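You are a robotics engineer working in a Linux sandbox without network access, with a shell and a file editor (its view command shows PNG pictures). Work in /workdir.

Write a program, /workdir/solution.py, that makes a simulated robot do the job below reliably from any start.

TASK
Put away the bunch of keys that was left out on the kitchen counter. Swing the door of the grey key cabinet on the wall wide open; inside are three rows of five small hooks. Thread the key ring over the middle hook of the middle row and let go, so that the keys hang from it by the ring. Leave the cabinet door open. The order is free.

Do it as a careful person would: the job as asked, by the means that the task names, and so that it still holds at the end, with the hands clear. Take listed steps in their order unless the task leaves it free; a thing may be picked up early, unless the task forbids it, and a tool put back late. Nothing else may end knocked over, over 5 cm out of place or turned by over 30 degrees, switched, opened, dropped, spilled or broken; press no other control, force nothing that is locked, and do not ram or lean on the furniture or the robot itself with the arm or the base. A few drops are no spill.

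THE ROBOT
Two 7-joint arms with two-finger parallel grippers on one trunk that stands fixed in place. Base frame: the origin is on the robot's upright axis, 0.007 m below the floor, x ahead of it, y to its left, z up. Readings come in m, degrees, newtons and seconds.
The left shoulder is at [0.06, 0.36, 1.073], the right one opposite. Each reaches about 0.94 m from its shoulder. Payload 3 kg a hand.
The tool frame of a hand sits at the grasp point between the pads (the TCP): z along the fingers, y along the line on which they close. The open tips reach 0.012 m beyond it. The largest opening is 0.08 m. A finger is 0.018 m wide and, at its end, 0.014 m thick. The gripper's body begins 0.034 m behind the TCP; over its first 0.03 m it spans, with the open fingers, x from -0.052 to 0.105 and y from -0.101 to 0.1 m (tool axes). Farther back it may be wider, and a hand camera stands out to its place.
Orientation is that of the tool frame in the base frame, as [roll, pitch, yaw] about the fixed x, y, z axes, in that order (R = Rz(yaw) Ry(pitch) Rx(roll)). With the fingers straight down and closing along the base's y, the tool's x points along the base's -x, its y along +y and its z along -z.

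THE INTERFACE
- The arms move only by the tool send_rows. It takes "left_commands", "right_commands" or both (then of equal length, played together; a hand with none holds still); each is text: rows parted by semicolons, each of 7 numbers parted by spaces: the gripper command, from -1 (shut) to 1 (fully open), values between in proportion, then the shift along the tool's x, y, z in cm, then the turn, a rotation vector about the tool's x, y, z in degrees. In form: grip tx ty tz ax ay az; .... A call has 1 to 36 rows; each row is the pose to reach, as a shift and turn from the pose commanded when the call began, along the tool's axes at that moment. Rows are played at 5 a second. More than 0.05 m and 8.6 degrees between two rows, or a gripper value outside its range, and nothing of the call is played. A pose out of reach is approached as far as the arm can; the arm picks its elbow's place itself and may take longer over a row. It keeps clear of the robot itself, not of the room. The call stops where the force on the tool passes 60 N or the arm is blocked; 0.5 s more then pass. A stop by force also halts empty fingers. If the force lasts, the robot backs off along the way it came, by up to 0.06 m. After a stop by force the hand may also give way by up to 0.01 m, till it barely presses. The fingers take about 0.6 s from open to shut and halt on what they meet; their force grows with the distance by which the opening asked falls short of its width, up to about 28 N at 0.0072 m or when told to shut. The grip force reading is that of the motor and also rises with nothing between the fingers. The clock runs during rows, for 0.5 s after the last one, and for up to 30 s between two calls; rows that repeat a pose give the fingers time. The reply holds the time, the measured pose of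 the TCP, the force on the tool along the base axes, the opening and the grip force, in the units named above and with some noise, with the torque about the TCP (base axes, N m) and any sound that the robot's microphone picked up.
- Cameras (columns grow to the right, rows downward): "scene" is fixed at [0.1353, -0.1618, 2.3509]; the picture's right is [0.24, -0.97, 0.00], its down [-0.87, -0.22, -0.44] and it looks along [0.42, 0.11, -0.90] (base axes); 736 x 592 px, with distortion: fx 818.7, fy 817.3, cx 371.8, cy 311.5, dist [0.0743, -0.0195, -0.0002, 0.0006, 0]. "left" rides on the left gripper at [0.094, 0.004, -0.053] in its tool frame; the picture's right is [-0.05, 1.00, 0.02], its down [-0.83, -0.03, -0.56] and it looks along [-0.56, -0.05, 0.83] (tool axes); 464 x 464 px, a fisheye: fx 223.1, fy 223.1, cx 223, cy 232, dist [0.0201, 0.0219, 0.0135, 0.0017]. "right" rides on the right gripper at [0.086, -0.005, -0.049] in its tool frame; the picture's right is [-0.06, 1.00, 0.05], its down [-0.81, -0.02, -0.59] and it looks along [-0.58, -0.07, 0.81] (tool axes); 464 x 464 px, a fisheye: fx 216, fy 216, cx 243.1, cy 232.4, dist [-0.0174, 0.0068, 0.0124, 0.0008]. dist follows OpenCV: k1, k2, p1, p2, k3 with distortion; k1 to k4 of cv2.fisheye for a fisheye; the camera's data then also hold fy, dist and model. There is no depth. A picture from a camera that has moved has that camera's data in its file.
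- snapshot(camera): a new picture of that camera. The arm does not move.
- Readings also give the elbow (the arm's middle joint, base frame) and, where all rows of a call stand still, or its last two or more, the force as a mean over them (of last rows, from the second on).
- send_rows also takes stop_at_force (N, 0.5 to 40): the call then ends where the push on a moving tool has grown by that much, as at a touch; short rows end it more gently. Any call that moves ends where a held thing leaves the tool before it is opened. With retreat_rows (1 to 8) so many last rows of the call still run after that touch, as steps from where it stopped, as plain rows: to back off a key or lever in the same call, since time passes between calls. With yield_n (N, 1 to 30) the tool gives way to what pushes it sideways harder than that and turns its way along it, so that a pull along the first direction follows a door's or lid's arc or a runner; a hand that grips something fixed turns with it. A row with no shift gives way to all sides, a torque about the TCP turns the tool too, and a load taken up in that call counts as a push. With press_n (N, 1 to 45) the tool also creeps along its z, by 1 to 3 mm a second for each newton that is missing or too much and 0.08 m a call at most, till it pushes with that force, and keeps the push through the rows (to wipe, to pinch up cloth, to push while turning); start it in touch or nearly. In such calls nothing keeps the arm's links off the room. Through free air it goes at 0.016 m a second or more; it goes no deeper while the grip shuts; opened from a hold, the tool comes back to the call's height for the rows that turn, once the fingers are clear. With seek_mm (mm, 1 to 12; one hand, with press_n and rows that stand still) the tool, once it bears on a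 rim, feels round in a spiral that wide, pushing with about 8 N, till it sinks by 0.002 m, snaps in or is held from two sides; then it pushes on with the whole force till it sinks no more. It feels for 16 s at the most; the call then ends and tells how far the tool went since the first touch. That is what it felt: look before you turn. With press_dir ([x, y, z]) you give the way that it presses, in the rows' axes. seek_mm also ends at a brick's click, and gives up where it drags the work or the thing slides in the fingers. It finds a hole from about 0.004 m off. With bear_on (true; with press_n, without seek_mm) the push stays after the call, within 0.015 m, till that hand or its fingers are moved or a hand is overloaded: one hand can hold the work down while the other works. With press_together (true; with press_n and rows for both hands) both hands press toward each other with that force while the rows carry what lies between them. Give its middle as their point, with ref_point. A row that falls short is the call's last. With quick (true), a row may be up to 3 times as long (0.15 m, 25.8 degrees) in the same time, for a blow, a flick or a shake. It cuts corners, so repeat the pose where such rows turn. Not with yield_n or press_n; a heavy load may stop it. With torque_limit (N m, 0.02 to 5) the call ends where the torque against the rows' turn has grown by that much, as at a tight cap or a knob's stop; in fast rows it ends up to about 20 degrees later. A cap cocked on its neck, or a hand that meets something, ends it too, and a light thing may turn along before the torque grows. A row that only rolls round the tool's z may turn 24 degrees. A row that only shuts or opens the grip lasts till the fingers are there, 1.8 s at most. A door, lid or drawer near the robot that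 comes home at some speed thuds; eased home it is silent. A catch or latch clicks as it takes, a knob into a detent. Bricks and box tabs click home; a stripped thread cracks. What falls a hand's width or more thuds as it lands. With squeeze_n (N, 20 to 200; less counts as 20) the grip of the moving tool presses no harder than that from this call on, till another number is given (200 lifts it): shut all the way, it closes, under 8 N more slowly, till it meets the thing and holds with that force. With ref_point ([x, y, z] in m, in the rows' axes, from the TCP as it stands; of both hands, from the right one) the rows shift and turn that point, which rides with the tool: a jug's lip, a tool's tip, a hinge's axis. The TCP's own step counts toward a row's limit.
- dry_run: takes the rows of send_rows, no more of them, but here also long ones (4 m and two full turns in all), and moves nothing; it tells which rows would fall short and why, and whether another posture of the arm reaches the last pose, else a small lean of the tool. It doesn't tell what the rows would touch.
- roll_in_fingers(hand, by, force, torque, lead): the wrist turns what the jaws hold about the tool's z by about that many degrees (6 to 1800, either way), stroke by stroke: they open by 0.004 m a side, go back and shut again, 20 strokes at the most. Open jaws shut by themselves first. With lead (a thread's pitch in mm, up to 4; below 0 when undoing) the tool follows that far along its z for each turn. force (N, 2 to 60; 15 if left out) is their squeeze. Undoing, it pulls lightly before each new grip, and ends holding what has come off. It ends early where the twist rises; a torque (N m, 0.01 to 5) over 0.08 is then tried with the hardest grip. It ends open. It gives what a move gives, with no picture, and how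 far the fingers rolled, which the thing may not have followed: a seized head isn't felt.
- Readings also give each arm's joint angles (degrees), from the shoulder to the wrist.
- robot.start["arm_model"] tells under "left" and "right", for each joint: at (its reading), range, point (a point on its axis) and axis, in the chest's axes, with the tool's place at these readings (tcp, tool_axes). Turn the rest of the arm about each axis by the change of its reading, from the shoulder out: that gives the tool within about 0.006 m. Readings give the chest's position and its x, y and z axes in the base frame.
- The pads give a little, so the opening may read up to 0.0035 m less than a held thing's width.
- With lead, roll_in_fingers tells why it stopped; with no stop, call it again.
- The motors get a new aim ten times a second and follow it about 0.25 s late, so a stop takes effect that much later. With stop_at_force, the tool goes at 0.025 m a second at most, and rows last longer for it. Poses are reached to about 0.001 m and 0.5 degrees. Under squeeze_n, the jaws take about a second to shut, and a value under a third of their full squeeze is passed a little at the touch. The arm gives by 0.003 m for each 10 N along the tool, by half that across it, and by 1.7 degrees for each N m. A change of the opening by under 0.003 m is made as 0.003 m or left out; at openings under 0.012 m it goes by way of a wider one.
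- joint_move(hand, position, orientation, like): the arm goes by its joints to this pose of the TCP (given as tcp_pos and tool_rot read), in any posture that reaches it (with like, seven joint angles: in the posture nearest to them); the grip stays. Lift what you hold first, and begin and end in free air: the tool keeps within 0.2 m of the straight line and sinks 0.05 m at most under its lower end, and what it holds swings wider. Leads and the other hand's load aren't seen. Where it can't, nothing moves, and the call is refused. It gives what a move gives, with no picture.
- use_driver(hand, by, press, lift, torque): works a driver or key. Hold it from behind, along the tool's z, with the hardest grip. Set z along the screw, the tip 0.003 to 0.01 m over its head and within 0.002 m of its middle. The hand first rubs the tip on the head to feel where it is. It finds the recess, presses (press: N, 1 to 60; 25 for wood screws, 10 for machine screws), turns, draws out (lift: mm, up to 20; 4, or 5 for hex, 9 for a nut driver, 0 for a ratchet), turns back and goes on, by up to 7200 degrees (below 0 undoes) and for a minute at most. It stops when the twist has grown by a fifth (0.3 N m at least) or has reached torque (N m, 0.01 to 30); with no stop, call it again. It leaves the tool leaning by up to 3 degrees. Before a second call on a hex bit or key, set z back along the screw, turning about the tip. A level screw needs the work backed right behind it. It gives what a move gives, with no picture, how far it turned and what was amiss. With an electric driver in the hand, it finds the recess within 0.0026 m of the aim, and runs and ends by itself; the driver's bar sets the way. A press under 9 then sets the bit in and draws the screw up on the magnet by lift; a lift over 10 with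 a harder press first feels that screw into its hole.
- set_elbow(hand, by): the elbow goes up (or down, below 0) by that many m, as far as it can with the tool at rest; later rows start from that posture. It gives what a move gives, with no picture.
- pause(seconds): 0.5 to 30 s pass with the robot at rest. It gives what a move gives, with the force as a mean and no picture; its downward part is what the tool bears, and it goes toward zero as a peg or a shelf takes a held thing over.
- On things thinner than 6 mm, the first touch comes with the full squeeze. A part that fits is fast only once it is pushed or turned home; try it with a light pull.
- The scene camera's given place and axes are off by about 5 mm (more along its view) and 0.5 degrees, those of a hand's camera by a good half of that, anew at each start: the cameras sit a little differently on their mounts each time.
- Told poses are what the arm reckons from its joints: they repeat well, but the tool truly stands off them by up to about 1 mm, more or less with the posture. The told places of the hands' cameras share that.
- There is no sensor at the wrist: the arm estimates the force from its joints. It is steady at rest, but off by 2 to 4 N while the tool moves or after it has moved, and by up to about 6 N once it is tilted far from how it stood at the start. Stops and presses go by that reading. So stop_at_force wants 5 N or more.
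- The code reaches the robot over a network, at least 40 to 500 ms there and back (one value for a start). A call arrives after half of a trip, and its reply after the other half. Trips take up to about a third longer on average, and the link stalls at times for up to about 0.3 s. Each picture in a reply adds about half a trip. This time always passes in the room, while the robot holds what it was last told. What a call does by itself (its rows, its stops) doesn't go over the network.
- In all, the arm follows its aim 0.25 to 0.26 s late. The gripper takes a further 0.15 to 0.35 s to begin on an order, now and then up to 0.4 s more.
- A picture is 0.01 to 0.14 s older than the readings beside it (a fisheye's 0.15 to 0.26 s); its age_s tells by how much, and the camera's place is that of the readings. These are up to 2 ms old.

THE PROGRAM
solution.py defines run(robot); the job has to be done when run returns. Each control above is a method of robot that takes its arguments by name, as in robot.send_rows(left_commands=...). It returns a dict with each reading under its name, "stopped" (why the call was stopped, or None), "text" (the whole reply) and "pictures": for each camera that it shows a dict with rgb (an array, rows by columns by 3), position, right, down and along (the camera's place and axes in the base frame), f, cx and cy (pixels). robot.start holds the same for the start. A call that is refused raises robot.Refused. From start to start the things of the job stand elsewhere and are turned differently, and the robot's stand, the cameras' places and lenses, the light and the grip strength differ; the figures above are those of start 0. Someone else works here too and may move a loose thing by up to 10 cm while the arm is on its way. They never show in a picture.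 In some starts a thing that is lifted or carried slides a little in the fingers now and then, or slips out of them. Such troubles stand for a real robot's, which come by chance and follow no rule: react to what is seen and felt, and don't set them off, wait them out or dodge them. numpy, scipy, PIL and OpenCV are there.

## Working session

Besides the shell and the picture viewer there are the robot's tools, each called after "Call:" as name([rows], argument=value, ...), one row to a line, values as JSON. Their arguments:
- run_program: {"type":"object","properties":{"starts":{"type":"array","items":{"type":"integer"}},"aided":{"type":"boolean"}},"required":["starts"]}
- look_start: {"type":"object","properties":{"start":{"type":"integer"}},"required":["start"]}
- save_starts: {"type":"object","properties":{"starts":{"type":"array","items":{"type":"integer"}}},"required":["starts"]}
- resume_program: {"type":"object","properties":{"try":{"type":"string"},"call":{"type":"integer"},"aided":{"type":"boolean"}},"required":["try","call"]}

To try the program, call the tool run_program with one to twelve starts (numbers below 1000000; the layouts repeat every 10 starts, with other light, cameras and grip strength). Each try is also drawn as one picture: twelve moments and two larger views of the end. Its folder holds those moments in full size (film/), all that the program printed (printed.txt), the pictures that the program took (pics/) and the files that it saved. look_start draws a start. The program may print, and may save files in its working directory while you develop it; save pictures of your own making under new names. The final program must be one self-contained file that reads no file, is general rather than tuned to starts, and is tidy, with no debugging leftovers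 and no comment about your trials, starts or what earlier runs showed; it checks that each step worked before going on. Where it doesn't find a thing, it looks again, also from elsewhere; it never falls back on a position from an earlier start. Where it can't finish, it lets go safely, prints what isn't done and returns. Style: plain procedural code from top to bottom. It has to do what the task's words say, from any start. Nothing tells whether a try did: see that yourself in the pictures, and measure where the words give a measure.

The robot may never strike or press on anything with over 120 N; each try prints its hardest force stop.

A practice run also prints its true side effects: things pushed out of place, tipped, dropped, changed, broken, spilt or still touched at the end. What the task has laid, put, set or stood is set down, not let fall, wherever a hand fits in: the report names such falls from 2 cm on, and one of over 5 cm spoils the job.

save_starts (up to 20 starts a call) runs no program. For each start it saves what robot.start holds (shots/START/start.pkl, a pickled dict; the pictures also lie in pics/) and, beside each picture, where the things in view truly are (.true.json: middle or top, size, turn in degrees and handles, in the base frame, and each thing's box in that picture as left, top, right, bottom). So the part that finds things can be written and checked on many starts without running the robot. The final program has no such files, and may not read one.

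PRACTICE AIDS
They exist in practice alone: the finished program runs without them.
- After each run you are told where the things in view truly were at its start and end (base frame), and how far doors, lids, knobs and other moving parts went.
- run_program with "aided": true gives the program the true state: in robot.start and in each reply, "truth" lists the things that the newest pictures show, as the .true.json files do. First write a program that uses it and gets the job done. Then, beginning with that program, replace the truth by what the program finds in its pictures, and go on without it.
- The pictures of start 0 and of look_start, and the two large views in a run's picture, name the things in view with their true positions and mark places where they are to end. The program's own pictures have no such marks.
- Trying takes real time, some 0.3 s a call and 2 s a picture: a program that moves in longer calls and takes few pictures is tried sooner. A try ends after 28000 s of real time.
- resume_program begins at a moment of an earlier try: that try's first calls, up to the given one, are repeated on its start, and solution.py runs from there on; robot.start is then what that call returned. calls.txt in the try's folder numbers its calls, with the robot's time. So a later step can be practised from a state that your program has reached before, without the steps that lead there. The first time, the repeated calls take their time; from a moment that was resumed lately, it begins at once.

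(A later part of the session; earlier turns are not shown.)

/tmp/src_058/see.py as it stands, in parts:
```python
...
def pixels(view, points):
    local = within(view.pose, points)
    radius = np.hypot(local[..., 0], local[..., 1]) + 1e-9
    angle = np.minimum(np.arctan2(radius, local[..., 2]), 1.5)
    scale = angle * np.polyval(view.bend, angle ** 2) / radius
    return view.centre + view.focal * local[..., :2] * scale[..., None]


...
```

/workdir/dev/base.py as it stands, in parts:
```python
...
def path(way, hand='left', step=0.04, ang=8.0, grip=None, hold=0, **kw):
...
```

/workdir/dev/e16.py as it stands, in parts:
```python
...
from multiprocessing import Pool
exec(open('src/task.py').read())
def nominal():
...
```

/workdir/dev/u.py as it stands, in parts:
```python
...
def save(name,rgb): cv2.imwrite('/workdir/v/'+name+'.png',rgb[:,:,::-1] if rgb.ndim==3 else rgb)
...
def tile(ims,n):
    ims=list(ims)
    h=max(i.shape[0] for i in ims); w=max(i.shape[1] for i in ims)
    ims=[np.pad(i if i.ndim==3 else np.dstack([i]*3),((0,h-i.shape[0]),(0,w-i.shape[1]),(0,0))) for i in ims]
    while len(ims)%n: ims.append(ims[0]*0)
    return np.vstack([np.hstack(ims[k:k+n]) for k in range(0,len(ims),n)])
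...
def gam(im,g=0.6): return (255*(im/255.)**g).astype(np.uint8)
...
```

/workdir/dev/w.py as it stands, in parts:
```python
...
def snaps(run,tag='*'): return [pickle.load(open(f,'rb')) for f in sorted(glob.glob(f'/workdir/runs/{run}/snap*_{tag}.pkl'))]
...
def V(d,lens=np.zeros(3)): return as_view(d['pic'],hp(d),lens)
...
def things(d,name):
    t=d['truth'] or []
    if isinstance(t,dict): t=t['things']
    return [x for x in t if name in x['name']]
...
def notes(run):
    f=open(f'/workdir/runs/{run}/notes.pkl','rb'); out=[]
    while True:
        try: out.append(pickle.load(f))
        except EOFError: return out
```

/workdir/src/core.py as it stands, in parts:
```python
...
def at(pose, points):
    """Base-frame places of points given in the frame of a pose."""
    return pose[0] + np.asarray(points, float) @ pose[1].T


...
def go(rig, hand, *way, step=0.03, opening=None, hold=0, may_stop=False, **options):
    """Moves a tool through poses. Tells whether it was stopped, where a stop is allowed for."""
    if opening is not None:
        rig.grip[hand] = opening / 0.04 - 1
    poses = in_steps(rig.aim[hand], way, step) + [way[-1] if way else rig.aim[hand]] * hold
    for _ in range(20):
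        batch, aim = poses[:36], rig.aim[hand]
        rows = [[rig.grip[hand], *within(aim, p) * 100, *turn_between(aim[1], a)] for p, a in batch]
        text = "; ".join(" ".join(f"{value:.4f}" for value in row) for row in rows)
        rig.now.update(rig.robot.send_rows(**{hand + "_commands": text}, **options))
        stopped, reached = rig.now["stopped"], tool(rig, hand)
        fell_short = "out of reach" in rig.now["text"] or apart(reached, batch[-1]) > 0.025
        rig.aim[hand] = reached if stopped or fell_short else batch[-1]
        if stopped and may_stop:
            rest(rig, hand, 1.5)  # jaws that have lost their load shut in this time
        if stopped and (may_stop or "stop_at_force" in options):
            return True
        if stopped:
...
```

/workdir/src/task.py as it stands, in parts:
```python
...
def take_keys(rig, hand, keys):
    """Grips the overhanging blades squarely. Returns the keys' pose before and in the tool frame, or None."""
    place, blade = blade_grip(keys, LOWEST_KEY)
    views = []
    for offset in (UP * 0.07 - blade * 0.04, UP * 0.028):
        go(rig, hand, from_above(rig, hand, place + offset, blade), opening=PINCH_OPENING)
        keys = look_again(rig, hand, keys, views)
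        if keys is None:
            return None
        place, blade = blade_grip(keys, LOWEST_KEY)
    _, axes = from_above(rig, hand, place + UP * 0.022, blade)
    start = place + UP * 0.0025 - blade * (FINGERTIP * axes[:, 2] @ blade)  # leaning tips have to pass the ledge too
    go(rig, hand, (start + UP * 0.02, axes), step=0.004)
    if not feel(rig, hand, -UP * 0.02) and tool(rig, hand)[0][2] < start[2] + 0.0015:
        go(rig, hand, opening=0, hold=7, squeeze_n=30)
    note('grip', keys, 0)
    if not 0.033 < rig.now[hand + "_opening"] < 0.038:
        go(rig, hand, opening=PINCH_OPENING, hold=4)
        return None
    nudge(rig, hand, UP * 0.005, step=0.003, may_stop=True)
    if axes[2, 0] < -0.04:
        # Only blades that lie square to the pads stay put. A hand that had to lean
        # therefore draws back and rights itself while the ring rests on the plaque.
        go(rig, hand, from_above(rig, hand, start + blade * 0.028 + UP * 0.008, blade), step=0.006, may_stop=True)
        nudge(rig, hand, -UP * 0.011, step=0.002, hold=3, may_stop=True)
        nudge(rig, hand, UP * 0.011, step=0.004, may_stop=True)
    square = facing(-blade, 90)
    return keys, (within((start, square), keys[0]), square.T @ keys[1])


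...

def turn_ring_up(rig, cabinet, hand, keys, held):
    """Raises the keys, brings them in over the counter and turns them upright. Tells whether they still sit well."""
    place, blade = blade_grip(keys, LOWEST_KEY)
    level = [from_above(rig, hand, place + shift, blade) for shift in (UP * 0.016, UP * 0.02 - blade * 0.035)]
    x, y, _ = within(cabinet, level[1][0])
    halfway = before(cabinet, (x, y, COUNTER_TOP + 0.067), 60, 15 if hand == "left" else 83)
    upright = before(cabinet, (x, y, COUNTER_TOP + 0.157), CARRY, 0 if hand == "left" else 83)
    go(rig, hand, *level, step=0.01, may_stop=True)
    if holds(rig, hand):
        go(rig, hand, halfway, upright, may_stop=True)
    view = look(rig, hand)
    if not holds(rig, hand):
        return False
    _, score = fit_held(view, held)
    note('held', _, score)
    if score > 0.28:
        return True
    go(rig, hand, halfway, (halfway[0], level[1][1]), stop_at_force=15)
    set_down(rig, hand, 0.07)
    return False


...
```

Call:
run_program(starts=[109,104,100,107,119,37], aided=true)

```text
start 109: the program ran to its end; ended at 210 s after 125 calls; force stops 0; side effects: house keys is still touched; picture: runs/064_start109/film.png
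truly, at the start (base frame, m): key cabinet door middle [0.706, -0.167, 1.307], turned to 20.4 degrees (shut 0.0, open 105.0); bunch of keys middle [0.818, 0.086, 0.945], turned 118.0 degrees
truly, at the end (base frame, m): key cabinet door middle [0.695, -0.092, 1.307], turned to 49.8 degrees (shut 0.0, open 105.0); bunch of keys middle [0.323, -0.511, 1.403], turned 130.0 degrees
truly, parts that move: key cabinet door turns from 0 (shut) to 105 (open) degrees: 20.4 at the start, 20.4 to 49.8 on the way, 49.8 at the end; microwave door turns from 0 (shut) to 100 (open) degrees: 0 at the start, 0 to 0 on the way, 0 at the end; microwave time dial turns from 0 (shut) to 330 (open) degrees: -0 at the start, -0 to -0 on the way, -0 at the end; microwave stop button slides from 0 (shut) to 2 (open) mm: -0 at the start, -0 to -0 on the way, -0 at the end; coffee machine switch turns from -7 (shut) to 7 (open) degrees: -7 at the start, -7 to -7 on the way, -7 at the end; microwave start button slides from 0 (shut) to 2 (open) mm: -0 at the start, -0 to -0 on the way, -0 at the end; microwave turntable turns from 0 (shut) to 90 (open) degrees: 0 at the start, 0 to 0 on the way, 0 at the end; right counter cupboard door turns from 0 (shut) to 94 (open) degrees: 0 at the start, 0 to 0 on the way, 0 at the end
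REFUSED fetch_keys/carry_clear joint_move it found no way there; nothing moved
Stopping: the left hand was stopped on its way.
Not done: the cabinet door is not seen wide open.
Not done: the keys do not hang on the middle hook.
cpu 26

start 104: the program ran to its end; ended at 208 s after 116 calls; force stops 0; side effects: none; picture: runs/064_start104/film.png
truly, at the start (base frame, m): key cabinet door middle [0.696, -0.281, 1.306], turned to 0.0 degrees (shut 0.0, open 105.0); bunch of keys middle [0.724, 0.113, 0.944], turned 124.0 degrees
truly, at the end (base frame, m): key cabinet door middle [0.734, -0.051, 1.306], turned to 102.1 degrees (shut 0.0, open 105.0); bunch of keys middle [0.727, -0.318, 1.284], turned 92.0 degrees; middle third key hook top [0.726, -0.318, 1.315], turned -141.0 degrees
truly, parts that move: key cabinet door turns from 0 (shut) to 105 (open) degrees: 0 at the start, 0 to 102.1 on the way, 102.1 at the end; microwave door turns from 0 (shut) to 100 (open) degrees: 0 at the start, 0 to 0 on the way, 0 at the end; microwave time dial turns from 0 (shut) to 330 (open) degrees: -0 at the start, -0 to -0 on the way, -0 at the end; microwave stop button slides from 0 (shut) to 2 (open) mm: -0 at the start, -0 to -0 on the way, -0 at the end; coffee machine switch turns from -7 (shut) to 7 (open) degrees: -7 at the start, -7 to -7 on the way, -7 at the end; microwave turntable turns from 0 (shut) to 90 (open) degrees: 0 at the start, 0 to 0 on the way, 0 at the end; microwave start button slides from 0 (shut) to 2 (open) mm: -0 at the start, -0 to -0 on the way, -0 at the end; right counter cupboard door turns from 0 (shut) to 94 (open) degrees: 0 at the start, 0 to 0 on the way, 0 at the end
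cpu 21

start 100: the program ran to its end; ended at 204 s after 120 calls; force stops 0; side effects: none; picture: runs/064_start100/film.png
truly, at the start (base frame, m): key cabinet door middle [0.709, -0.146, 1.307], turned to 18.2 degrees (shut 0.0, open 105.0); bunch of keys middle [0.748, 0.167, 0.945], turned 134.0 degrees; middle third key hook top [0.772, -0.218, 1.316], turned -136.0 degrees
truly, at the end (base frame, m): key cabinet door middle [0.756, 0.049, 1.307], turned to 102.1 degrees (shut 0.0, open 105.0); bunch of keys middle [0.773, -0.22, 1.284], turned 107.0 degrees; middle third key hook top [0.772, -0.218, 1.316], turned -136.0 degrees
truly, parts that move: key cabinet door turns from 0 (shut) to 105 (open) degrees: 18.2 at the start, 18.2 to 102.1 on the way, 102.1 at the end; microwave door turns from 0 (shut) to 100 (open) degrees: 0 at the start, 0 to 0 on the way, 0 at the end; microwave time dial turns from 0 (shut) to 330 (open) degrees: -0 at the start, -0 to -0 on the way, -0 at the end; microwave stop button slides from 0 (shut) to 2 (open) mm: -0 at the start, -0 to -0 on the way, -0 at the end; coffee machine switch turns from -7 (shut) to 7 (open) degrees: -7 at the start, -7 to -7 on the way, -7 at the end; microwave start button slides from 0 (shut) to 2 (open) mm: -0 at the start, -0 to -0 on the way, -0 at the end; microwave turntable turns from 0 (shut) to 90 (open) degrees: 0 at the start, 0 to 0 on the way, 0 at the end; right counter cupboard door turns from 0 (shut) to 94 (open) degrees: 0 at the start, 0 to 0 on the way, 0 at the end
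REFUSED fetch_keys/carry_clear joint_move it found no way there; nothing moved
cpu 21

start 107: the program ran to its end; ended at 220 s after 107 calls; force stops 0; side effects: none; picture: runs/064_start107/film.png
truly, at the start (base frame, m): key cabinet door middle [0.695, -0.189, 1.305], turned to 0.0 degrees (shut 0.0, open 105.0); bunch of keys middle [0.767, 0.076, 0.943], turned 134.0 degrees
truly, at the end (base frame, m): key cabinet door middle [0.706, 0.045, 1.305], turned to 102.7 degrees (shut 0.0, open 105.0); bunch of keys middle [0.731, -0.224, 1.283], turned 140.0 degrees; middle third key hook top [0.73, -0.222, 1.314], turned -134.0 degrees
truly, parts that move: key cabinet door turns from 0 (shut) to 105 (open) degrees: 0 at the start, 0 to 102.7 on the way, 102.7 at the end; microwave door turns from 0 (shut) to 100 (open) degrees: 0 at the start, 0 to 0 on the way, 0 at the end; microwave time dial turns from 0 (shut) to 330 (open) degrees: -0 at the start, -0 to -0 on the way, -0 at the end; microwave stop button slides from 0 (shut) to 2 (open) mm: -0 at the start, -0 to -0 on the way, -0 at the end; coffee machine switch turns from -7 (shut) to 7 (open) degrees: -7 at the start, -7 to -7 on the way, -7 at the end; microwave start button slides from 0 (shut) to 2 (open) mm: -0 at the start, -0 to -0 on the way, -0 at the end; microwave turntable turns from 0 (shut) to 90 (open) degrees: 0 at the start, 0 to 0 on the way, 0 at the end; right counter cupboard door turns from 0 (shut) to 94 (open) degrees: 0 at the start, 0 to 0 on the way, 0 at the end
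cpu 20

start 119: the program ran to its end; ended at 214 s after 120 calls; force stops 0; side effects: none; picture: runs/064_start119/film.png
truly, at the start (base frame, m): key cabinet door middle [0.706, -0.168, 1.307], turned to 20.4 degrees (shut 0.0, open 105.0); bunch of keys middle [0.818, 0.085, 0.945], turned 118.0 degrees
truly, at the end (base frame, m): key cabinet door middle [0.765, 0.02, 1.307], turned to 102.1 degrees (shut 0.0, open 105.0); bunch of keys middle [0.768, -0.248, 1.285], turned 97.0 degrees; middle third key hook top [0.768, -0.248, 1.316], turned -139.0 degrees
truly, parts that move: key cabinet door turns from 0 (shut) to 105 (open) degrees: 20.4 at the start, 20.4 to 102.1 on the way, 102.1 at the end; microwave door turns from 0 (shut) to 100 (open) degrees: 0 at the start, 0 to 0 on the way, 0 at the end; microwave time dial turns from 0 (shut) to 330 (open) degrees: -0 at the start, -0 to -0 on the way, -0 at the end; microwave stop button slides from 0 (shut) to 2 (open) mm: -0 at the start, -0 to -0 on the way, -0 at the end; coffee machine switch turns from -7 (shut) to 7 (open) degrees: -7 at the start, -7 to -7 on the way, -7 at the end; microwave start button slides from 0 (shut) to 2 (open) mm: -0 at the start, -0 to -0 on the way, -0 at the end; microwave turntable turns from 0 (shut) to 90 (open) degrees: 0 at the start, 0 to 0 on the way, 0 at the end; right counter cupboard door turns from 0 (shut) to 94 (open) degrees: 0 at the start, 0 to 0 on the way, 0 at the end
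REFUSED fetch_keys/carry_clear joint_move it found no way there; nothing moved
cpu 21

start 37: the program ran to its end; ended at 190 s after 107 calls; force stops 0; side effects: none; picture: runs/064_start37/film.png
truly, at the start (base frame, m): key cabinet door middle [0.695, -0.189, 1.305], turned to 0.0 degrees (shut 0.0, open 105.0); bunch of keys middle [0.767, 0.076, 0.943], turned 134.0 degrees
truly, at the end (base frame, m): key cabinet door middle [0.706, 0.044, 1.305], turned to 102.3 degrees (shut 0.0, open 105.0); bunch of keys middle [0.731, -0.224, 1.283], turned 106.0 degrees; middle third key hook top [0.73, -0.222, 1.314], turned -134.0 degrees
truly, parts that move: key cabinet door turns from 0 (shut) to 105 (open) degrees: 0 at the start, 0 to 102.3 on the way, 102.3 at the end; microwave door turns from 0 (shut) to 100 (open) degrees: 0 at the start, 0 to 0 on the way, 0 at the end; microwave time dial turns from 0 (shut) to 330 (open) degrees: -0 at the start, -0 to -0 on the way, -0 at the end; microwave stop button slides from 0 (shut) to 2 (open) mm: -0 at the start, -0 to -0 on the way, -0 at the end; coffee machine switch turns from -7 (shut) to 7 (open) degrees: -7 at the start, -7 to -7 on the way, -7 at the end; microwave start button slides from 0 (shut) to 2 (open) mm: -0 at the start, -0 to -0 on the way, -0 at the end; microwave turntable turns from 0 (shut) to 90 (open) degrees: 0 at the start, 0 to 0 on the way, 0 at the end; right counter cupboard door turns from 0 (shut) to 94 (open) degrees: 0 at the start, 0 to 0 on the way, 0 at the end
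cpu 20
```

```bash
cd /workdir && sed -n '/^5[0-9] /,$p' runs/064_start109/log.txt | grep -v " snap " | sed -E 's/ send_rows//; s/[a-z_]+\///g; s/, /,/g' | cut -c1-290 | tail -52; for r in 104 100 119; do dev/ql 064_start$r "carry_clear|# grip|# over|# held"; done
```

```text
# over 0.00 0.0110 -0.20
70 glide left t 116.0 p [0.7621,0.0609,0.994] F [0.0,-1.1,0.3] o 0.0466 0.0 q [27,46,-7,62,5,73,45]  
71 glide left t 117.9 p [0.7736,0.0708,0.9661] F [1.5,0.8,1.2] o 0.0466 0.1 q [26,49,-6,60,5,71,44]  
# keys 0.46 [-0.9,-0.1,-0.3] 1
74 shift_keys left t 120.5 p [0.7729,0.0718,0.9649] F [0.1,0.3,0.1] o 0.0466 0.0 q [26,48,-6,61,5,71,44]  
75 feel left t 123.5 p [0.7735,0.0715,0.9455] F [-0.6,-1.1,1.6] o 0.0466 0.1 q [26,50,-6,62,5,69,44]  
76 shift_keys left t 124.3 p [0.7735,0.0715,0.9457] F [-0.6,-1.1,1.6] o 0.0466 0.0 q [26,50,-6,62,5,69,44]  
77 shift_keys left t 126.5 p [0.7735,0.0715,0.9461] F [0.3,-1.7,-0.1] o 0.0355 18.6 q [26,50,-6,62,5,69,44]  
# pinch 0.00 o 0.0355 dz 1.4
78 shift_keys left t 128.9 p [0.7703,0.0693,0.9473] F [1.7,1.1,0.3] o 0.0355 19.5 q [26,49,-6,62,5,69,45]  
79 shift_keys left t 130.5 p [0.7703,0.0694,0.9474] F [1.7,1.2,0.7] o 0.0474 0.0 q [26,49,-6,62,5,69,45]  
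80 shift_keys left t 131.6 p [0.7702,0.0695,0.9766] F [1.2,0.8,-1.0] o 0.0474 0.0 q [26,48,-6,60,5,72,45]  
81 glide left t 133.0 p [0.7755,0.0696,1.0143] F [1.9,0.8,0.1] o 0.0474 0.1 q [24,49,-3,53,2,78,22]  
84 glide left t 136.8 p [0.7763,0.0694,1.015] F [2.0,-0.2,0.8] o 0.0474 0.2 q [19,49,6,52,-5,79,-35]  
# keys 0.67 [-1.0,-0.2,-0.7] 1
# plaque 0.81 [-2.2,0.0,0.6] -0
# ledge 0.81 [-76.9,167.9,-361.1]
# over 0.00 0.0142 1.70
87 glide left t 143.1 p [0.6098,0.157,1.1544] F [3.0,-0.7,2.0] o 0.0474 0.1 q [18,4,2,101,0,75,1]  
88 joint_move fetch_keys left t 145.1 p [0.3193,0.2613,1.456] F [1.4,-0.6,1.7] o 0.0474 0.0 q [20,-31,1,88,0,122,-29]  
89 fetch_keys right t 147.6 p [0.271,-0.0972,1.3867] F [0.6,0.9,0.6] o 0.0799 0.0 q [48,-43,3,116,-1,88,9]  
90 joint_move fetch_keys right t 150.3 p [0.5799,0.1432,1.1064] F [1.2,1.5,0.7] o 0.0799 0.0 q [64,24,-24,87,11,56,-3]  
91 take_keys right t 152.9 p [0.8074,0.0859,1.0137] F [1.4,2.0,0.2] o 0.047 0.0 q [40,61,-21,42,19,56,0]  
# keys 0.63 [-0.7,0.1,-1.3] 1
94 take_keys right t 155.3 p [0.7704,0.0687,0.9714] F [0.1,0.1,0.3] o 0.047 0.0 q [41,59,-20,47,18,65,0]  
# keys 0.47 [-0.6,0.3,-1.5] 1
97 take_keys right t 158.0 p [0.7691,0.0679,0.9667] F [1.1,0.2,1.9] o 0.047 0.2 q [41,58,-20,48,18,64,-1]  
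98 feel right t 161.2 p [0.7689,0.0674,0.9466] F [-0.3,0.4,0.3] o 0.047 0.0 q [41,59,-20,50,18,62,-1]  
99 take_keys right t 163.4 p [0.7689,0.0674,0.9467] F [-0.3,0.4,0.2] o 0.0355 25.0 q [41,59,-20,50,18,62,-1]  
# grip 0.00 o 0.0355 dz 3.2
100 take_keys right t 164.4 p [0.7696,0.0681,0.9515] F [0.6,0.9,0.4] o 0.0355 25.0 q [41,59,-20,49,18,63,-1]  
101 take_keys right t 166.0 p [0.7441,0.0556,0.9547] F [1.6,0.9,-1.0] o 0.0355 24.7 q [40,60,-19,44,17,76,0]  
102 take_keys right t 168.4 p [0.744,0.0556,0.9439] F [0.1,0.1,3.4] o 0.0355 24.9 q [40,60,-19,45,17,74,0]  
103 take_keys right t 169.6 p [0.7443,0.0553,0.9544] F [0.3,1.1,-1.2] o 0.0355 25.2 q [39,60,-19,44,17,76,0]  
104 turn_ring_up right t 171.8 p [0.8027,0.0841,0.9638] F [-1.0,-0.3,-0.9] o 0.0355 25.0 q [39,63,-18,43,17,55,0]  
105 turn_ring_up right t 174.3 p [0.8025,0.0844,1.0736] F [2.8,1.6,-3.6] o 0.0348 24.7 q [11,54,37,78,21,-24,-47]  
# held 0.49 [-25.5,2.5,3.4][-175.    4.  -32.] o 0.0348 err [1.7,0.4,-0.1]
108 carry_clear right t 177.9 p [0.6551,0.1016,1.2253] F [2.4,1.4,-0.8] o 0.0348 24.8 q [18,21,33,102,49,-25,-53]  
109 joint_move carry_clear right t 181.8 p [0.3755,-0.0335,1.4661] F [1.7,1.4,-1.5] o 0.0348 24.7 q [56,-43,-8,132,-34,18,29]  
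110 carry_clear right t 185.6 p [0.3067,-0.4895,1.4253] F [-1.3,1.3,-2.5] o 0.0344 25.2 q [-3,-75,-2,147,-58,56,55]  
111 joint_move pull_ajar left t 188.2 p [0.6004,-0.0171,1.3463] F [2.0,2.2,0.7] o 0.0474 0.0 q [67,-4,-36,99,44,46,-61]  
112 pull_ajar left t 189.5 p [0.6012,-0.016,1.3461] F [2.5,2.3,0.2] o 0.0799 0.0 q [67,-3,-36,99,44,46,-61]  
# door 1.02 [-1.9,-0.1,-0.6][-1.8,1.1,-0.6]
115 pull_ajar left t 192.8 p [0.5825,-0.1358,1.2703] F [2.5,1.1,-1.9] o 0.0799 0.0 q [69,8,-30,98,53,34,-63]  
# door 0.64 [-0.6,-1.0,-0.6][-0.9,1.4,-0.6]
118 pull_ajar left t 196.7 p [0.5971,-0.1725,1.2698] F [2.7,1.4,-0.5] o 0.0799 0.1 q [72,16,-34,89,57,37,-61]  
119 pull_ajar left t 199.7 p [0.5978,-0.1721,1.2699] F [5.9,2.9,-0.5] o 0.0344 24.0 q [72,16,-34,89,57,37,-61]  
120 pull_ajar left t 204.3 p [0.5978,-0.0435,1.2699] F [3.6,-0.2,-1.6] o 0.0344 25.4 q [55,12,-35,90,63,76,-91]  
121 pull_ajar left t 206.1 p [0.5974,-0.043,1.2704] F [2.9,1.8,-1.2] o 0.0799 0.0 q [55,11,-35,90,63,76,-91]  
122 pull_ajar left t 207.1 p [0.6068,0.0157,1.271] F [4.7,3.3,-0.6] o 0.0799 0.0 q [52,9,-36,92,61,80,-94]  
123 pull_ajar left t 209.4 p [0.5418,0.1097,1.3362] F [2.9,2.1,-0.6] o 0.0799 0.0 q [42,-26,-15,124,19,35,-33]  
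124 push_wide_open left t 210.5 p [0.5041,0.0502,1.3581] F [2.2,1.5,-1.7] o 0.0799 0.0 q [43,-27,-8,127,20,26,-28] stopped in row 3 (right hand): the held thing left the tool; the commanded pose is now the measured one 
# over 0.00 -0.0555 -136.11
# over 0.00 -0.0192 -74.49
# over 0.00 0.0150 0.40
# grip 0.00 o 0.0356 dz 2.8
# held 0.56 [-24.6,3.1,2.7][180.  -0. -31.] o 0.0356 err [-0.4,1.2,0.2]
70 carry_clear right t 120.2 o 0.0356 27.8 q [68,9,-28,122,17,-25,-9]  
71 joint_move carry_clear right t 123.6 o 0.0356 27.7 q [24,-55,17,139,23,20,-9]  
72 carry_clear right t 127.6 o 0.0356 27.6 q [-45,-86,4,154,-9,37,13]  
# held 0.73 [-25.0,2.7,2.6][-180.    0.  -30.] o 0.0356 err [0.8,0.9,-0.3]
# over 0.00 -0.0398 -112.44
# over 0.00 -0.0188 -59.67
# over 0.00 0.0139 0.67
# grip 0.00 o 0.0355 dz 2.6
# held 0.56 [-24.2,2.3,2.4][-179.    0.  -31.] o 0.0354 err [1.6,-0.9,0.2]
73 carry_clear right t 119.6 o 0.0354 24.8 q [41,20,5,103,29,-20,-26]  
74 joint_move carry_clear right t 122.1 o 0.0354 24.5 q [45,-41,1,132,-11,14,12]  
75 carry_clear right t 126.0 o 0.0354 24.4 q [-25,-74,6,149,-35,39,40]  
# held 0.70 [-25.3,2.3,2.6][-179.   -0.  -30.] o 0.0354 err [0.1,-0.8,-0.0]
# over 0.00 -0.0414 -115.59
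# over 0.00 -0.0111 -46.39
# over 0.00 0.0148 0.59
# grip 0.00 o 0.0357 dz 2.8
# held 0.53 [-26.0,2.2,2.3][-179.    0.  -31.] o 0.0355 err [0.4,0.2,0.3]
73 carry_clear right t 123.9 o 0.0355 27.6 q [22,21,29,100,49,-24,-52]  
74 joint_move carry_clear right t 128.6 o 0.0355 27.1 q [56,-42,-9,131,-34,18,29]  
75 carry_clear right t 132.3 o 0.0355 27.7 q [-2,-75,-2,147,-58,56,55]  
# held 0.59 [-25.9,1.8,3.0][-178.    1.  -30.] o 0.0355 err [0.4,-0.3,-0.3]
```

View /workdir/runs/064_start109/film.png

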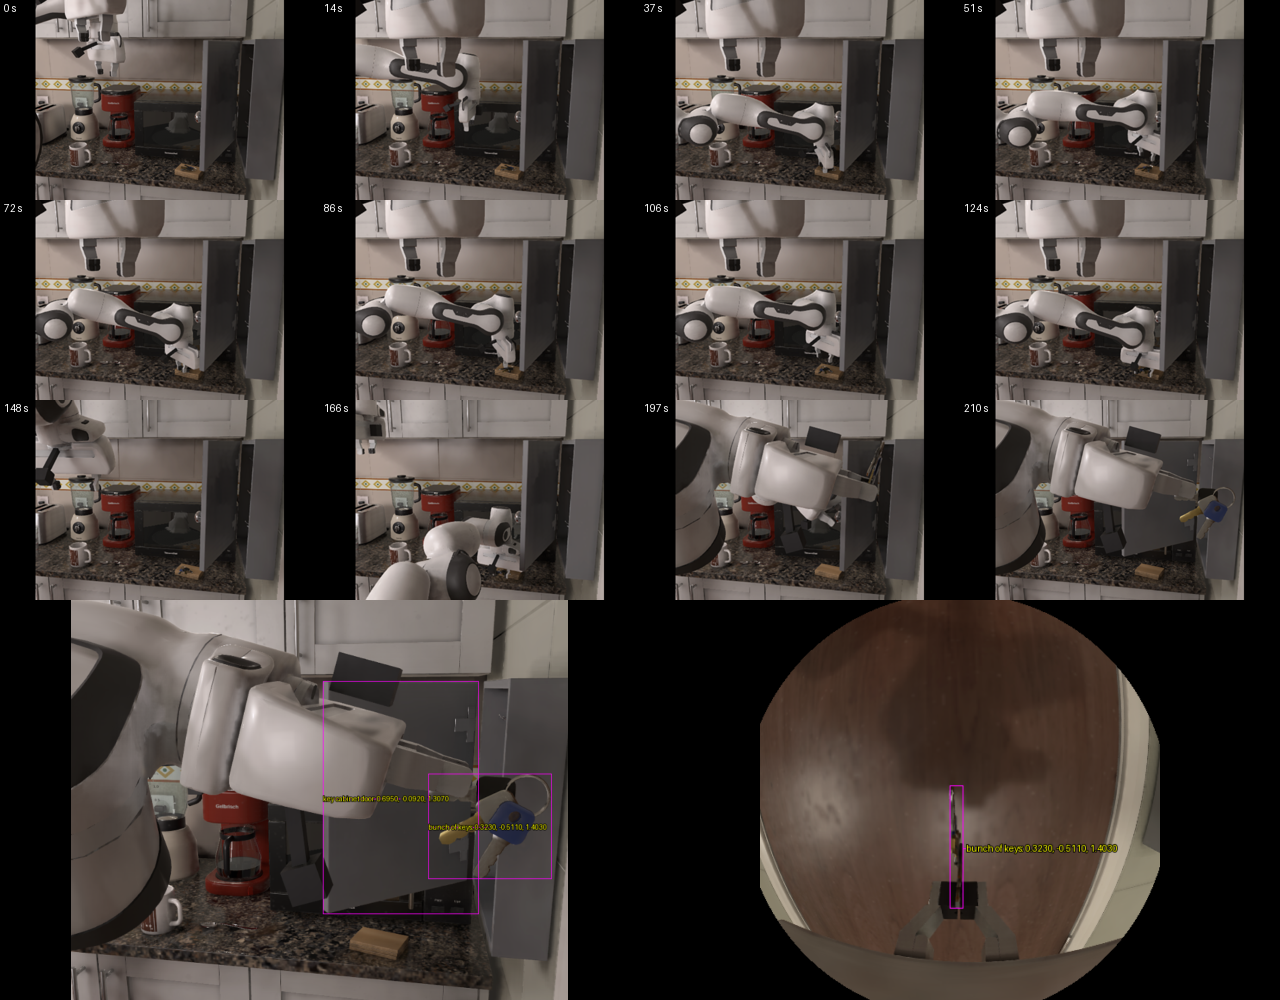

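```bash
cd /workdir && cat > dev/op.py <<'E'
import re,glob,os,sys
for r in sorted(sum([glob.glob('runs/'+p+'_*') for p in sys.argv[1:]],[])):
    if not os.path.exists(r+'/log.txt'): continue
    out=[];on=False
    for l in open(r+'/log.txt'):
        if l.startswith('# grip'): out.append('\n   G%s dz%s'%(l.split()[4][3:],l.split()[-1])); on=float(l.split()[4])<0.04; continue
        if not on:
            m=re.search(r' (left|right) t ',l); hand=m.group(1) if m else None; continue
        if l.startswith('# held'): out.append('H'+re.search(r'\]\[(.*?)\]',l).group(1).replace('.','').replace('  ',' ').replace('  ',' ').replace(' ',','))
        m=re.search(r' %s t (\S+) .* o (\S+) '%hand,l)
        if m:
            if float(m.group(2))>0.04: on=False; continue
            out.append(m.group(2)[3:].ljust(3,'0'))
    if out: print(r[5:],' '.join(out))
E
python dev/op.py '04[0-5]' '05[5-7]' '06[14]' | tr -d '\n' | sed -E 's/(0[0-9][0-9]_start)/\n\1/g' | cut -c1-260
```

```text
040_start13    G352 dz2.6 352 352 352 H-179,0,-30 352 352 352 352 352 352 352 352 H180,1,-30 352 352
040_start29    G356 dz2.6 356 356 353 353 353 353 H-178,3,-29 353 353 353 353 353 353 353 H-178,3,-30 353 353
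040_start37    G475 dz21.9    G475 dz24.8    G354 dz2.8 354 354 354 H180,1,-30 354 354 354 354 354 354 354 354 354 354 354 354 354 354 354 354 354 354 354 354 354 352 352 352 352 352 352 352 352 352 352 352 352 352 352 352 352 352 352 352 352 352 352 352 352 3
040_start38    G353 dz2.6 353 353 353 H-179,-0,-30 353 353 353 353 353 353 353 353 353 353 353 353 353 353 353 353 353 353 353 353 353 353 353
041_start37    G352 dz2.4 352 352 352 H180,-0,-29 352 352 352 352 352 352 352 352 352 H180,0,-30 352 352 352
041_start38    G353 dz2.8 353 353 353 H180,0,-29 353 353 353 353 353 353 353 353 353 H-180,0,-29 353 353 353
042_start40    G357 dz2.6 357 357 357 357 357 357 H180,1,-31 357 357 357 357 357 357 H-179,1,-31 357 357 357
042_start41    G355 dz2.6 355 355 355 H180,0,-30 355 355 353 353 353 353 353 353 H-178,2,-28 353 353 353
042_start42    G357 dz2.9 357 357 357 H-179,-0,-29 357 357 357 357 357 357 357 357 H-180,0,-29 357 357 357
042_start43    G354 dz2.6 354 354 354 H-180,-0,-31 354 354 354 354 354 354 354 354 H178,-1,-31 354 354 354
042_start44    G354 dz2.1 354 354 354 H179,1,-30 354 354 354 354 354 352 H-179,1,-29 352 352 352
042_start45    G354 dz2.1 354 354 351 H-179,0,-29 351 351 351 351 351 351 351 351 H-178,1,-29 351 351 351
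042_start46    G352 dz2.4 352 352 352 H-179,0,-30 352 352 352 352 352 352 352 352 H-180,1,-30 352 352 352
042_start47    G353 dz2.4 353 353 353 H-177,1,-30 353 353 353 353 353 353 353 353 H-178,2,-29 353 353 353
042_start48    G355 dz2.9 355 355 355 H-180,0,-32 355 355 355 355 355 355 355 355 H180,1,-31 355 355 352
042_start49    G356 dz2.4 356 356 355 355 355 355 H-178,2,-31 355 355 355 355 355 355 355 H-178,3,-29 355 355 355
044_start59    G353 dz2.2 353 353 353 353 353 353 H178,4,-31 350 350 350 350 350 350 350 H-178,1,-29 350 350 350
045_start61    G354 dz2.5 354 354 354 354 354    G354 dz2.7 354 354 354 H-180,-0,-31
045_start62    G355 dz2.6 355 317 000 000 000    G358 dz2.1 358 278    G355 dz2.6 355 355 237    G355 dz2.4 355 237
045_start65    G357 dz2.4 357 357 357 357 357
045_start66    G354 dz2.1 354 354 354 354 354
055_start71    G354 dz1.9 354 354 354    G354 dz3.0 354 354 354 H180,1,-30
055_start72    G354 dz2.8 354 354 354    G356 dz3.0 356 356 356 H-179,0,-31
055_start75    G352 dz2.7 352 352 352    G352 dz2.7 352 352 352 H-179,-1,-31
055_start77    G355 dz2.7 355 355 355    G354 dz2.6 354 354 354 H-180,-0,-30
055_start78    G358 dz2.5 358 358 358    G358 dz2.2 358 358 358 H-179,0,-31
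056_start70    G354 dz2.3 354 354 353 353 353 353
056_start73    G352 dz2.3 352 352 352    G352 dz3.2 352 352 352 H-180,-1,-30
056_start74    G352 dz2.3 352 352 352    G344 dz2.2 344 344 344 H-179,0,-30
056_start76    G357 dz2.4 357 357 357    G353 dz1.6 353 353 353 H-180,-1,-30
057_start81    G354 dz2.5 354 354 354 H-179,-0,-30 354 354 354    G354 dz2.8 354 354 354 H-179,-0,-30 354 354 354 354 354 354 354 354 H-179,-0,-30 354 354 354 354 354 354 354 354 H-179,-0,-30 354 351 351
057_start84    G353 dz2.1 353 353 353 H179,-0,-31 353 353 353    G353 dz2.8 353 353 353 H179,-1,-31 353 353 353 353 353 353 H180,0,-30 353 353 353 353 353 353 353 353 H180,-0,-30 353 353 353
061_start100    G354 dz2.2 354 354 353 353 353 353 H-180,0,-31 353 353 353 353 353 353 353 353 H-179,0,-30 353 353 353
061_start104    G356 dz2.6 356 356 356 H-178,-0,-29 356 356 356 356 356 356 356 354 H180,0,-30 354 354 354
061_start109    G355 dz6.5 355 355 355 355 355 352 H180,0,-26 352 352 348 344 340 340 340 137
064_start100    G355 dz2.6 355 355 354 354 354 354 H-179,0,-31 354 354 354 354 354 354 354 354 H-179,-0,-30 354 354 354
064_start104    G356 dz2.8 356 356 356 H180,-0,-31 356 356 356 356 356 356 356 356 H-180,0,-30 356 354 354
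064_start107    G355 dz2.8 355 355 352 H-178,1,-29 352 352 352 352 352 352 352 352 H-178,1,-29 352 352 352
064_start109    G355 dz3.2 355 355 355 355 355 348 H-175,4,-32 348 348 344
064_start119    G357 dz2.8 357 357 355 355 355 355 H-179,0,-31 355 355 355 355 355 355 355 355 H-178,1,-30 355 355 355
064_start37    G352 dz2.7 352 352 352 H180,0,-30 352 352 352 352 352 352 352 352 H180,1,-30 352 352 352
```

```bash
cd /workdir && python - <<'E'
exec(open('dev/w.py').read())
r='064_start109'
for d in snaps(r)[-6:]:
    print(d['tag'],d['cam'],things(d,'bunch'))
N=notes(r)
print([n[2] for n in N if n[1]=='lens'])
k=[n[2] for n in N if n[1]=='grip'][0]
print(k[0].tolist(),k[1].tolist())
D=[d for d in snaps(r) if d['tag'].endswith('turn_ring_up')]+[d for d in snaps('064_start119') if d['tag'].endswith('turn_ring_up')]+[d for d in snaps('064_start104') if d['tag'].endswith('turn_ring_up')]
ims=[]
for d in D:
    v=V(d); c=pixels(v,at(v.hand,(-0.02,0,0))).astype(int)
    ims.append(cv2.resize(gam(v.rgb[c[1]-60:c[1]+60,c[0]-80:c[0]+80]),None,fx=3.5,fy=3.5,interpolation=cv2.INTER_CUBIC))
save('h1',tile(ims,3))
E
```

```text
fetch_keys/lay_over_edge/measure_keys left [{'name': 'bunch of keys', 'centre': [0.792, 0.082, 0.945], 'size': [0.07, 0.064, 0.007], 'yaw': -125.0, 'tilt': 0, 'foot_top_z': [0.941, 0.948]}]
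fetch_keys/take_keys/look_again right [{'name': 'bunch of keys', 'centre': [0.792, 0.082, 0.945], 'size': [0.07, 0.064, 0.007], 'yaw': -125.0, 'tilt': 0, 'foot_top_z': [0.941, 0.948]}]
fetch_keys/take_keys/look_again right [{'name': 'bunch of keys', 'centre': [0.792, 0.082, 0.945], 'size': [0.07, 0.064, 0.007], 'yaw': -125.0, 'tilt': 0, 'foot_top_z': [0.941, 0.948]}]
fetch_keys/turn_ring_up right [{'name': 'bunch of keys', 'centre': [0.81, 0.092, 1.099], 'size': [0.07, 0.064, 0.007], 'yaw': -85.0, 'tilt': 75, 'foot_top_z': [1.053, 1.144]}]
pull_ajar left [{'name': 'bunch of keys', 'centre': [0.316, -0.496, 1.45], 'size': [0.07, 0.064, 0.007], 'yaw': -170.0, 'tilt': 76, 'foot_top_z': [1.404, 1.496]}]
pull_ajar left [{'name': 'bunch of keys', 'centre': [0.316, -0.496, 1.45], 'size': [0.07, 0.064, 0.007], 'yaw': -170.0, 'tilt': 76, 'foot_top_z': [1.404, 1.496]}]
[array([-0.0001,  0.0021, -0.0003]), array([ 0.003 ,  0.0054, -0.0043])]
[0.7913669725461762, 0.08233134150938456, 0.943520329994407] [[-0.5605246737106211, 0.828137724150761, 0.0], [-0.828137724150761, -0.560524673710621, 0.0], [0.0, 0.0, 0.9999999999999999]]
```

View /workdir/v/h1.png

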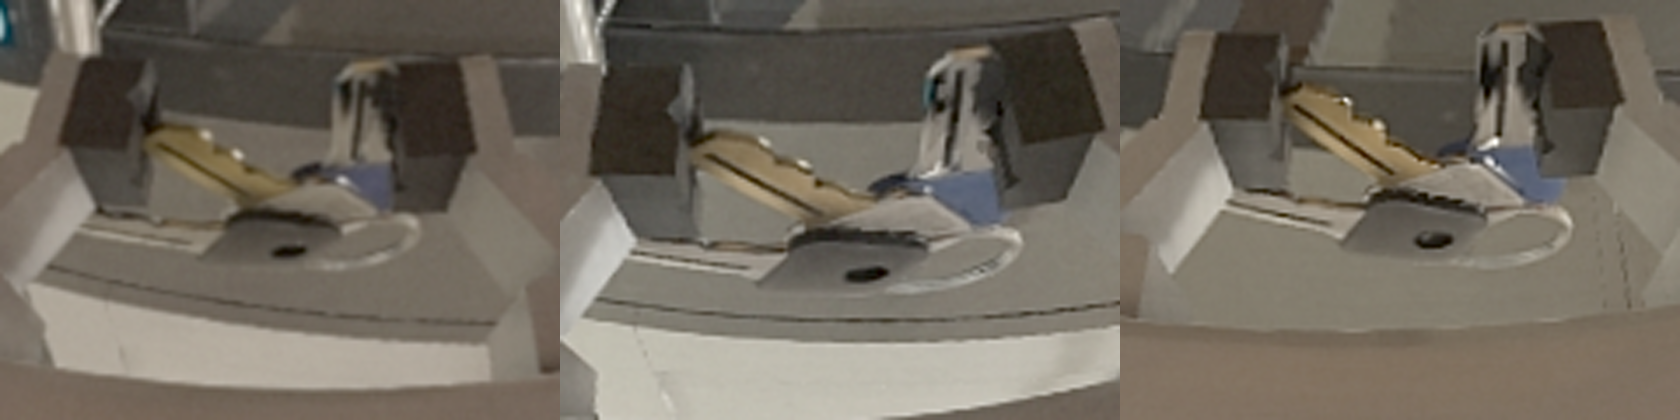

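```bash
cd /workdir && python - <<'E'
s=open('src/task.py').read()
def rep(a,b):
    global s
    assert s.count(a)==1,a
    s=s.replace(a,b)
rep('''    """Grips the overhanging blades squarely. Returns the keys' pose before and in the tool frame, or None."""
''','''    """Grips the overhanging blades squarely.

    Returns where the keys lay, their pose in the tool frame and the width of the grip; or None.
    """
''')
rep('''    if not 0.033 < rig.now[hand + "_opening"] < 0.038:
''','''    width = rig.now[hand + "_opening"]
    if not 0.033 < width < 0.038:
''')
rep("square.T @ keys[1])\n","square.T @ keys[1]), width\n")
rep("def turn_ring_up(rig, cabinet, hand, keys, held):","def turn_ring_up(rig, cabinet, hand, keys, held, width):")
rep('''    if score > 0.28:
        return True
''','''    twisted = rig.now[hand + "_opening"] < width - 0.00045
    if score > 0.28 and not twisted:
        return True
''')
open('src/task.py','w').write(s)
E
dev/mk
```

```text
1007 solution.py
```

Call:
run_program(starts=[109,129,139,149,110,120], aided=true)

```text
start 109: the program ran to its end; ended at 401 s after 232 calls; force stops 0; side effects: none; picture: runs/065_start109/film.png
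truly, at the start (base frame, m): key cabinet door middle [0.706, -0.167, 1.307], turned to 20.4 degrees (shut 0.0, open 105.0); bunch of keys middle [0.818, 0.086, 0.945], turned 118.0 degrees
truly, at the end (base frame, m): key cabinet door middle [0.764, 0.02, 1.307], turned to 102.0 degrees (shut 0.0, open 105.0); bunch of keys middle [0.768, -0.249, 1.284], turned 114.0 degrees; middle third key hook top [0.768, -0.247, 1.316], turned -139.0 degrees
truly, parts that move: key cabinet door turns from 0 (shut) to 105 (open) degrees: 20.4 at the start, 20.4 to 102 on the way, 102 at the end; microwave door turns from 0 (shut) to 100 (open) degrees: 0 at the start, 0 to 0 on the way, 0 at the end; microwave time dial turns from 0 (shut) to 330 (open) degrees: -0 at the start, -0 to -0 on the way, -0 at the end; microwave stop button slides from 0 (shut) to 2 (open) mm: -0 at the start, -0 to -0 on the way, -0 at the end; coffee machine switch turns from -7 (shut) to 7 (open) degrees: -7 at the start, -7 to -7 on the way, -7 at the end; microwave start button slides from 0 (shut) to 2 (open) mm: -0 at the start, -0 to -0 on the way, -0 at the end; microwave turntable turns from 0 (shut) to 90 (open) degrees: 0 at the start, 0 to 0 on the way, 0 at the end; right counter cupboard door turns from 0 (shut) to 94 (open) degrees: 0 at the start, 0 to 0 on the way, 0 at the end
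REFUSED fetch_keys/carry_clear joint_move it found no way there; nothing moved
cpu 39

start 129: the program ran to its end; ended at 213 s after 120 calls; force stops 0; side effects: none; picture: runs/065_start129/film.png
truly, at the start (base frame, m): key cabinet door middle [0.706, -0.168, 1.307], turned to 20.4 degrees (shut 0.0, open 105.0); bunch of keys middle [0.818, 0.085, 0.945], turned 118.0 degrees; middle third key hook top [0.768, -0.248, 1.316], turned -139.0 degrees
truly, at the end (base frame, m): key cabinet door middle [0.766, 0.02, 1.307], turned to 102.6 degrees (shut 0.0, open 105.0); bunch of keys middle [0.768, -0.249, 1.284], turned 112.0 degrees; middle third key hook top [0.768, -0.248, 1.316], turned -139.0 degrees
truly, parts that move: key cabinet door turns from 0 (shut) to 105 (open) degrees: 20.4 at the start, 20.4 to 102.6 on the way, 102.6 at the end; microwave door turns from 0 (shut) to 100 (open) degrees: 0 at the start, 0 to 0 on the way, 0 at the end; microwave time dial turns from 0 (shut) to 330 (open) degrees: -0 at the start, -0 to -0 on the way, -0 at the end; coffee machine switch turns from -7 (shut) to 7 (open) degrees: -7 at the start, -7 to -7 on the way, -7 at the end; microwave turntable turns from 0 (shut) to 90 (open) degrees: 0 at the start, 0 to 0 on the way, 0 at the end; microwave stop button slides from 0 (shut) to 2 (open) mm: -0 at the start, -0 to -0 on the way, -0 at the end; microwave start button slides from 0 (shut) to 2 (open) mm: -0 at the start, -0 to -0 on the way, -0 at the end; right counter cupboard door turns from 0 (shut) to 94 (open) degrees: 0 at the start, 0 to 0 on the way, 0 at the end
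REFUSED fetch_keys/carry_clear joint_move it found no way there; nothing moved
cpu 20

start 139: the program ran to its end; ended at 218 s after 120 calls; force stops 0; side effects: none; picture: runs/065_start139/film.png
truly, at the start (base frame, m): key cabinet door middle [0.706, -0.168, 1.307], turned to 20.4 degrees (shut 0.0, open 105.0); bunch of keys middle [0.818, 0.085, 0.945], turned 118.0 degrees; middle third key hook top [0.768, -0.248, 1.316], turned -139.0 degrees
truly, at the end (base frame, m): key cabinet door middle [0.765, 0.02, 1.307], turned to 102.0 degrees (shut 0.0, open 105.0); bunch of keys middle [0.768, -0.249, 1.284], turned 108.0 degrees; middle third key hook top [0.768, -0.248, 1.316], turned -139.0 degrees
truly, parts that move: key cabinet door turns from 0 (shut) to 105 (open) degrees: 20.4 at the start, 20.4 to 102 on the way, 102 at the end; microwave door turns from 0 (shut) to 100 (open) degrees: 0 at the start, 0 to 0 on the way, 0 at the end; microwave time dial turns from 0 (shut) to 330 (open) degrees: -0 at the start, -0 to -0 on the way, -0 at the end; coffee machine switch turns from -7 (shut) to 7 (open) degrees: -7 at the start, -7 to -7 on the way, -7 at the end; microwave start button slides from 0 (shut) to 2 (open) mm: -0 at the start, -0 to -0 on the way, -0 at the end; microwave turntable turns from 0 (shut) to 90 (open) degrees: 0 at the start, 0 to 0 on the way, 0 at the end; microwave stop button slides from 0 (shut) to 2 (open) mm: -0 at the start, -0 to -0 on the way, -0 at the end; right counter cupboard door turns from 0 (shut) to 94 (open) degrees: 0 at the start, 0 to 0 on the way, 0 at the end
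REFUSED fetch_keys/carry_clear joint_move it found no way there; nothing moved
cpu 20

start 149: the program ran to its end; ended at 259 s after 120 calls; force stops 0; side effects: none; picture: runs/065_start149/film.png
truly, at the start (base frame, m): key cabinet door middle [0.706, -0.167, 1.307], turned to 20.4 degrees (shut 0.0, open 105.0); bunch of keys middle [0.818, 0.086, 0.945], turned 118.0 degrees; middle third key hook top [0.768, -0.247, 1.316], turned -139.0 degrees
truly, at the end (base frame, m): key cabinet door middle [0.765, 0.02, 1.307], turned to 102.3 degrees (shut 0.0, open 105.0); bunch of keys middle [0.769, -0.249, 1.284], turned 89.0 degrees; middle third key hook top [0.768, -0.247, 1.316], turned -139.0 degrees
truly, parts that move: key cabinet door turns from 0 (shut) to 105 (open) degrees: 20.4 at the start, 20.4 to 102.3 on the way, 102.3 at the end; microwave door turns from 0 (shut) to 100 (open) degrees: 0 at the start, 0 to 0 on the way, 0 at the end; microwave time dial turns from 0 (shut) to 330 (open) degrees: -0 at the start, -0 to -0 on the way, -0 at the end; microwave stop button slides from 0 (shut) to 2 (open) mm: -0 at the start, -0 to -0 on the way, -0 at the end; coffee machine switch turns from -7 (shut) to 7 (open) degrees: -7 at the start, -7 to -7 on the way, -7 at the end; microwave start button slides from 0 (shut) to 2 (open) mm: -0 at the start, -0 to -0 on the way, -0 at the end; microwave turntable turns from 0 (shut) to 90 (open) degrees: 0 at the start, 0 to 0 on the way, 0 at the end; right counter cupboard door turns from 0 (shut) to 94 (open) degrees: 0 at the start, 0 to 0 on the way, 0 at the end
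REFUSED fetch_keys/carry_clear joint_move it found no way there; nothing moved
cpu 20

start 110: the program ran to its end; ended at 597 s after 282 calls; force stops 0; side effects: none; picture: runs/065_start110/film.png
truly, at the start (base frame, m): key cabinet door middle [0.709, -0.146, 1.307], turned to 18.2 degrees (shut 0.0, open 105.0); bunch of keys middle [0.748, 0.167, 0.945], turned 134.0 degrees; middle third key hook top [0.772, -0.218, 1.316], turned -136.0 degrees
truly, at the end (base frame, m): key cabinet door middle [0.756, 0.048, 1.307], turned to 102.0 degrees (shut 0.0, open 105.0); bunch of keys middle [0.773, -0.221, 1.284], turned 132.0 degrees; middle third key hook top [0.772, -0.218, 1.316], turned -136.0 degrees
truly, parts that move: key cabinet door turns from 0 (shut) to 105 (open) degrees: 18.2 at the start, 18.2 to 102 on the way, 102 at the end; microwave door turns from 0 (shut) to 100 (open) degrees: 0 at the start, 0 to 0 on the way, 0 at the end; microwave time dial turns from 0 (shut) to 330 (open) degrees: -0 at the start, -0 to -0 on the way, -0 at the end; microwave stop button slides from 0 (shut) to 2 (open) mm: -0 at the start, -0 to -0 on the way, -0 at the end; coffee machine switch turns from -7 (shut) to 7 (open) degrees: -7 at the start, -7 to -7 on the way, -7 at the end; microwave start button slides from 0 (shut) to 2 (open) mm: -0 at the start, -0 to -0 on the way, -0 at the end; microwave turntable turns from 0 (shut) to 90 (open) degrees: 0 at the start, 0 to 0 on the way, 0 at the end; right counter cupboard door turns from 0 (shut) to 94 (open) degrees: 0 at the start, 0 to 0 on the way, 0 at the end
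REFUSED fetch_keys/carry_clear joint_move it found no way there; nothing moved
cpu 45

start 120: the program ran to its end; ended at 230 s after 120 calls; force stops 0; side effects: none; picture: runs/065_start120/film.png
truly, at the start (base frame, m): key cabinet door middle [0.709, -0.146, 1.307], turned to 18.2 degrees (shut 0.0, open 105.0); bunch of keys middle [0.748, 0.167, 0.945], turned 134.0 degrees
truly, at the end (base frame, m): key cabinet door middle [0.758, 0.05, 1.307], turned to 103.0 degrees (shut 0.0, open 105.0); bunch of keys middle [0.772, -0.22, 1.284], turned 146.0 degrees; middle third key hook top [0.772, -0.218, 1.316], turned -136.0 degrees
truly, parts that move: key cabinet door turns from 0 (shut) to 105 (open) degrees: 18.2 at the start, 18.2 to 103 on the way, 103 at the end; microwave door turns from 0 (shut) to 100 (open) degrees: 0 at the start, 0 to 0 on the way, 0 at the end; microwave time dial turns from 0 (shut) to 330 (open) degrees: -0 at the start, -0 to -0 on the way, -0 at the end; microwave stop button slides from 0 (shut) to 2 (open) mm: -0 at the start, -0 to -0 on the way, -0 at the end; coffee machine switch turns from -7 (shut) to 7 (open) degrees: -7 at the start, -7 to -7 on the way, -7 at the end; microwave start button slides from 0 (shut) to 2 (open) mm: -0 at the start, -0 to -0 on the way, -0 at the end; microwave turntable turns from 0 (shut) to 90 (open) degrees: 0 at the start, 0 to 0 on the way, 0 at the end; right counter cupboard door turns from 0 (shut) to 94 (open) degrees: 0 at the start, 0 to 0 on the way, 0 at the end
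REFUSED fetch_keys/carry_clear joint_move it found no way there; nothing moved
cpu 20
```

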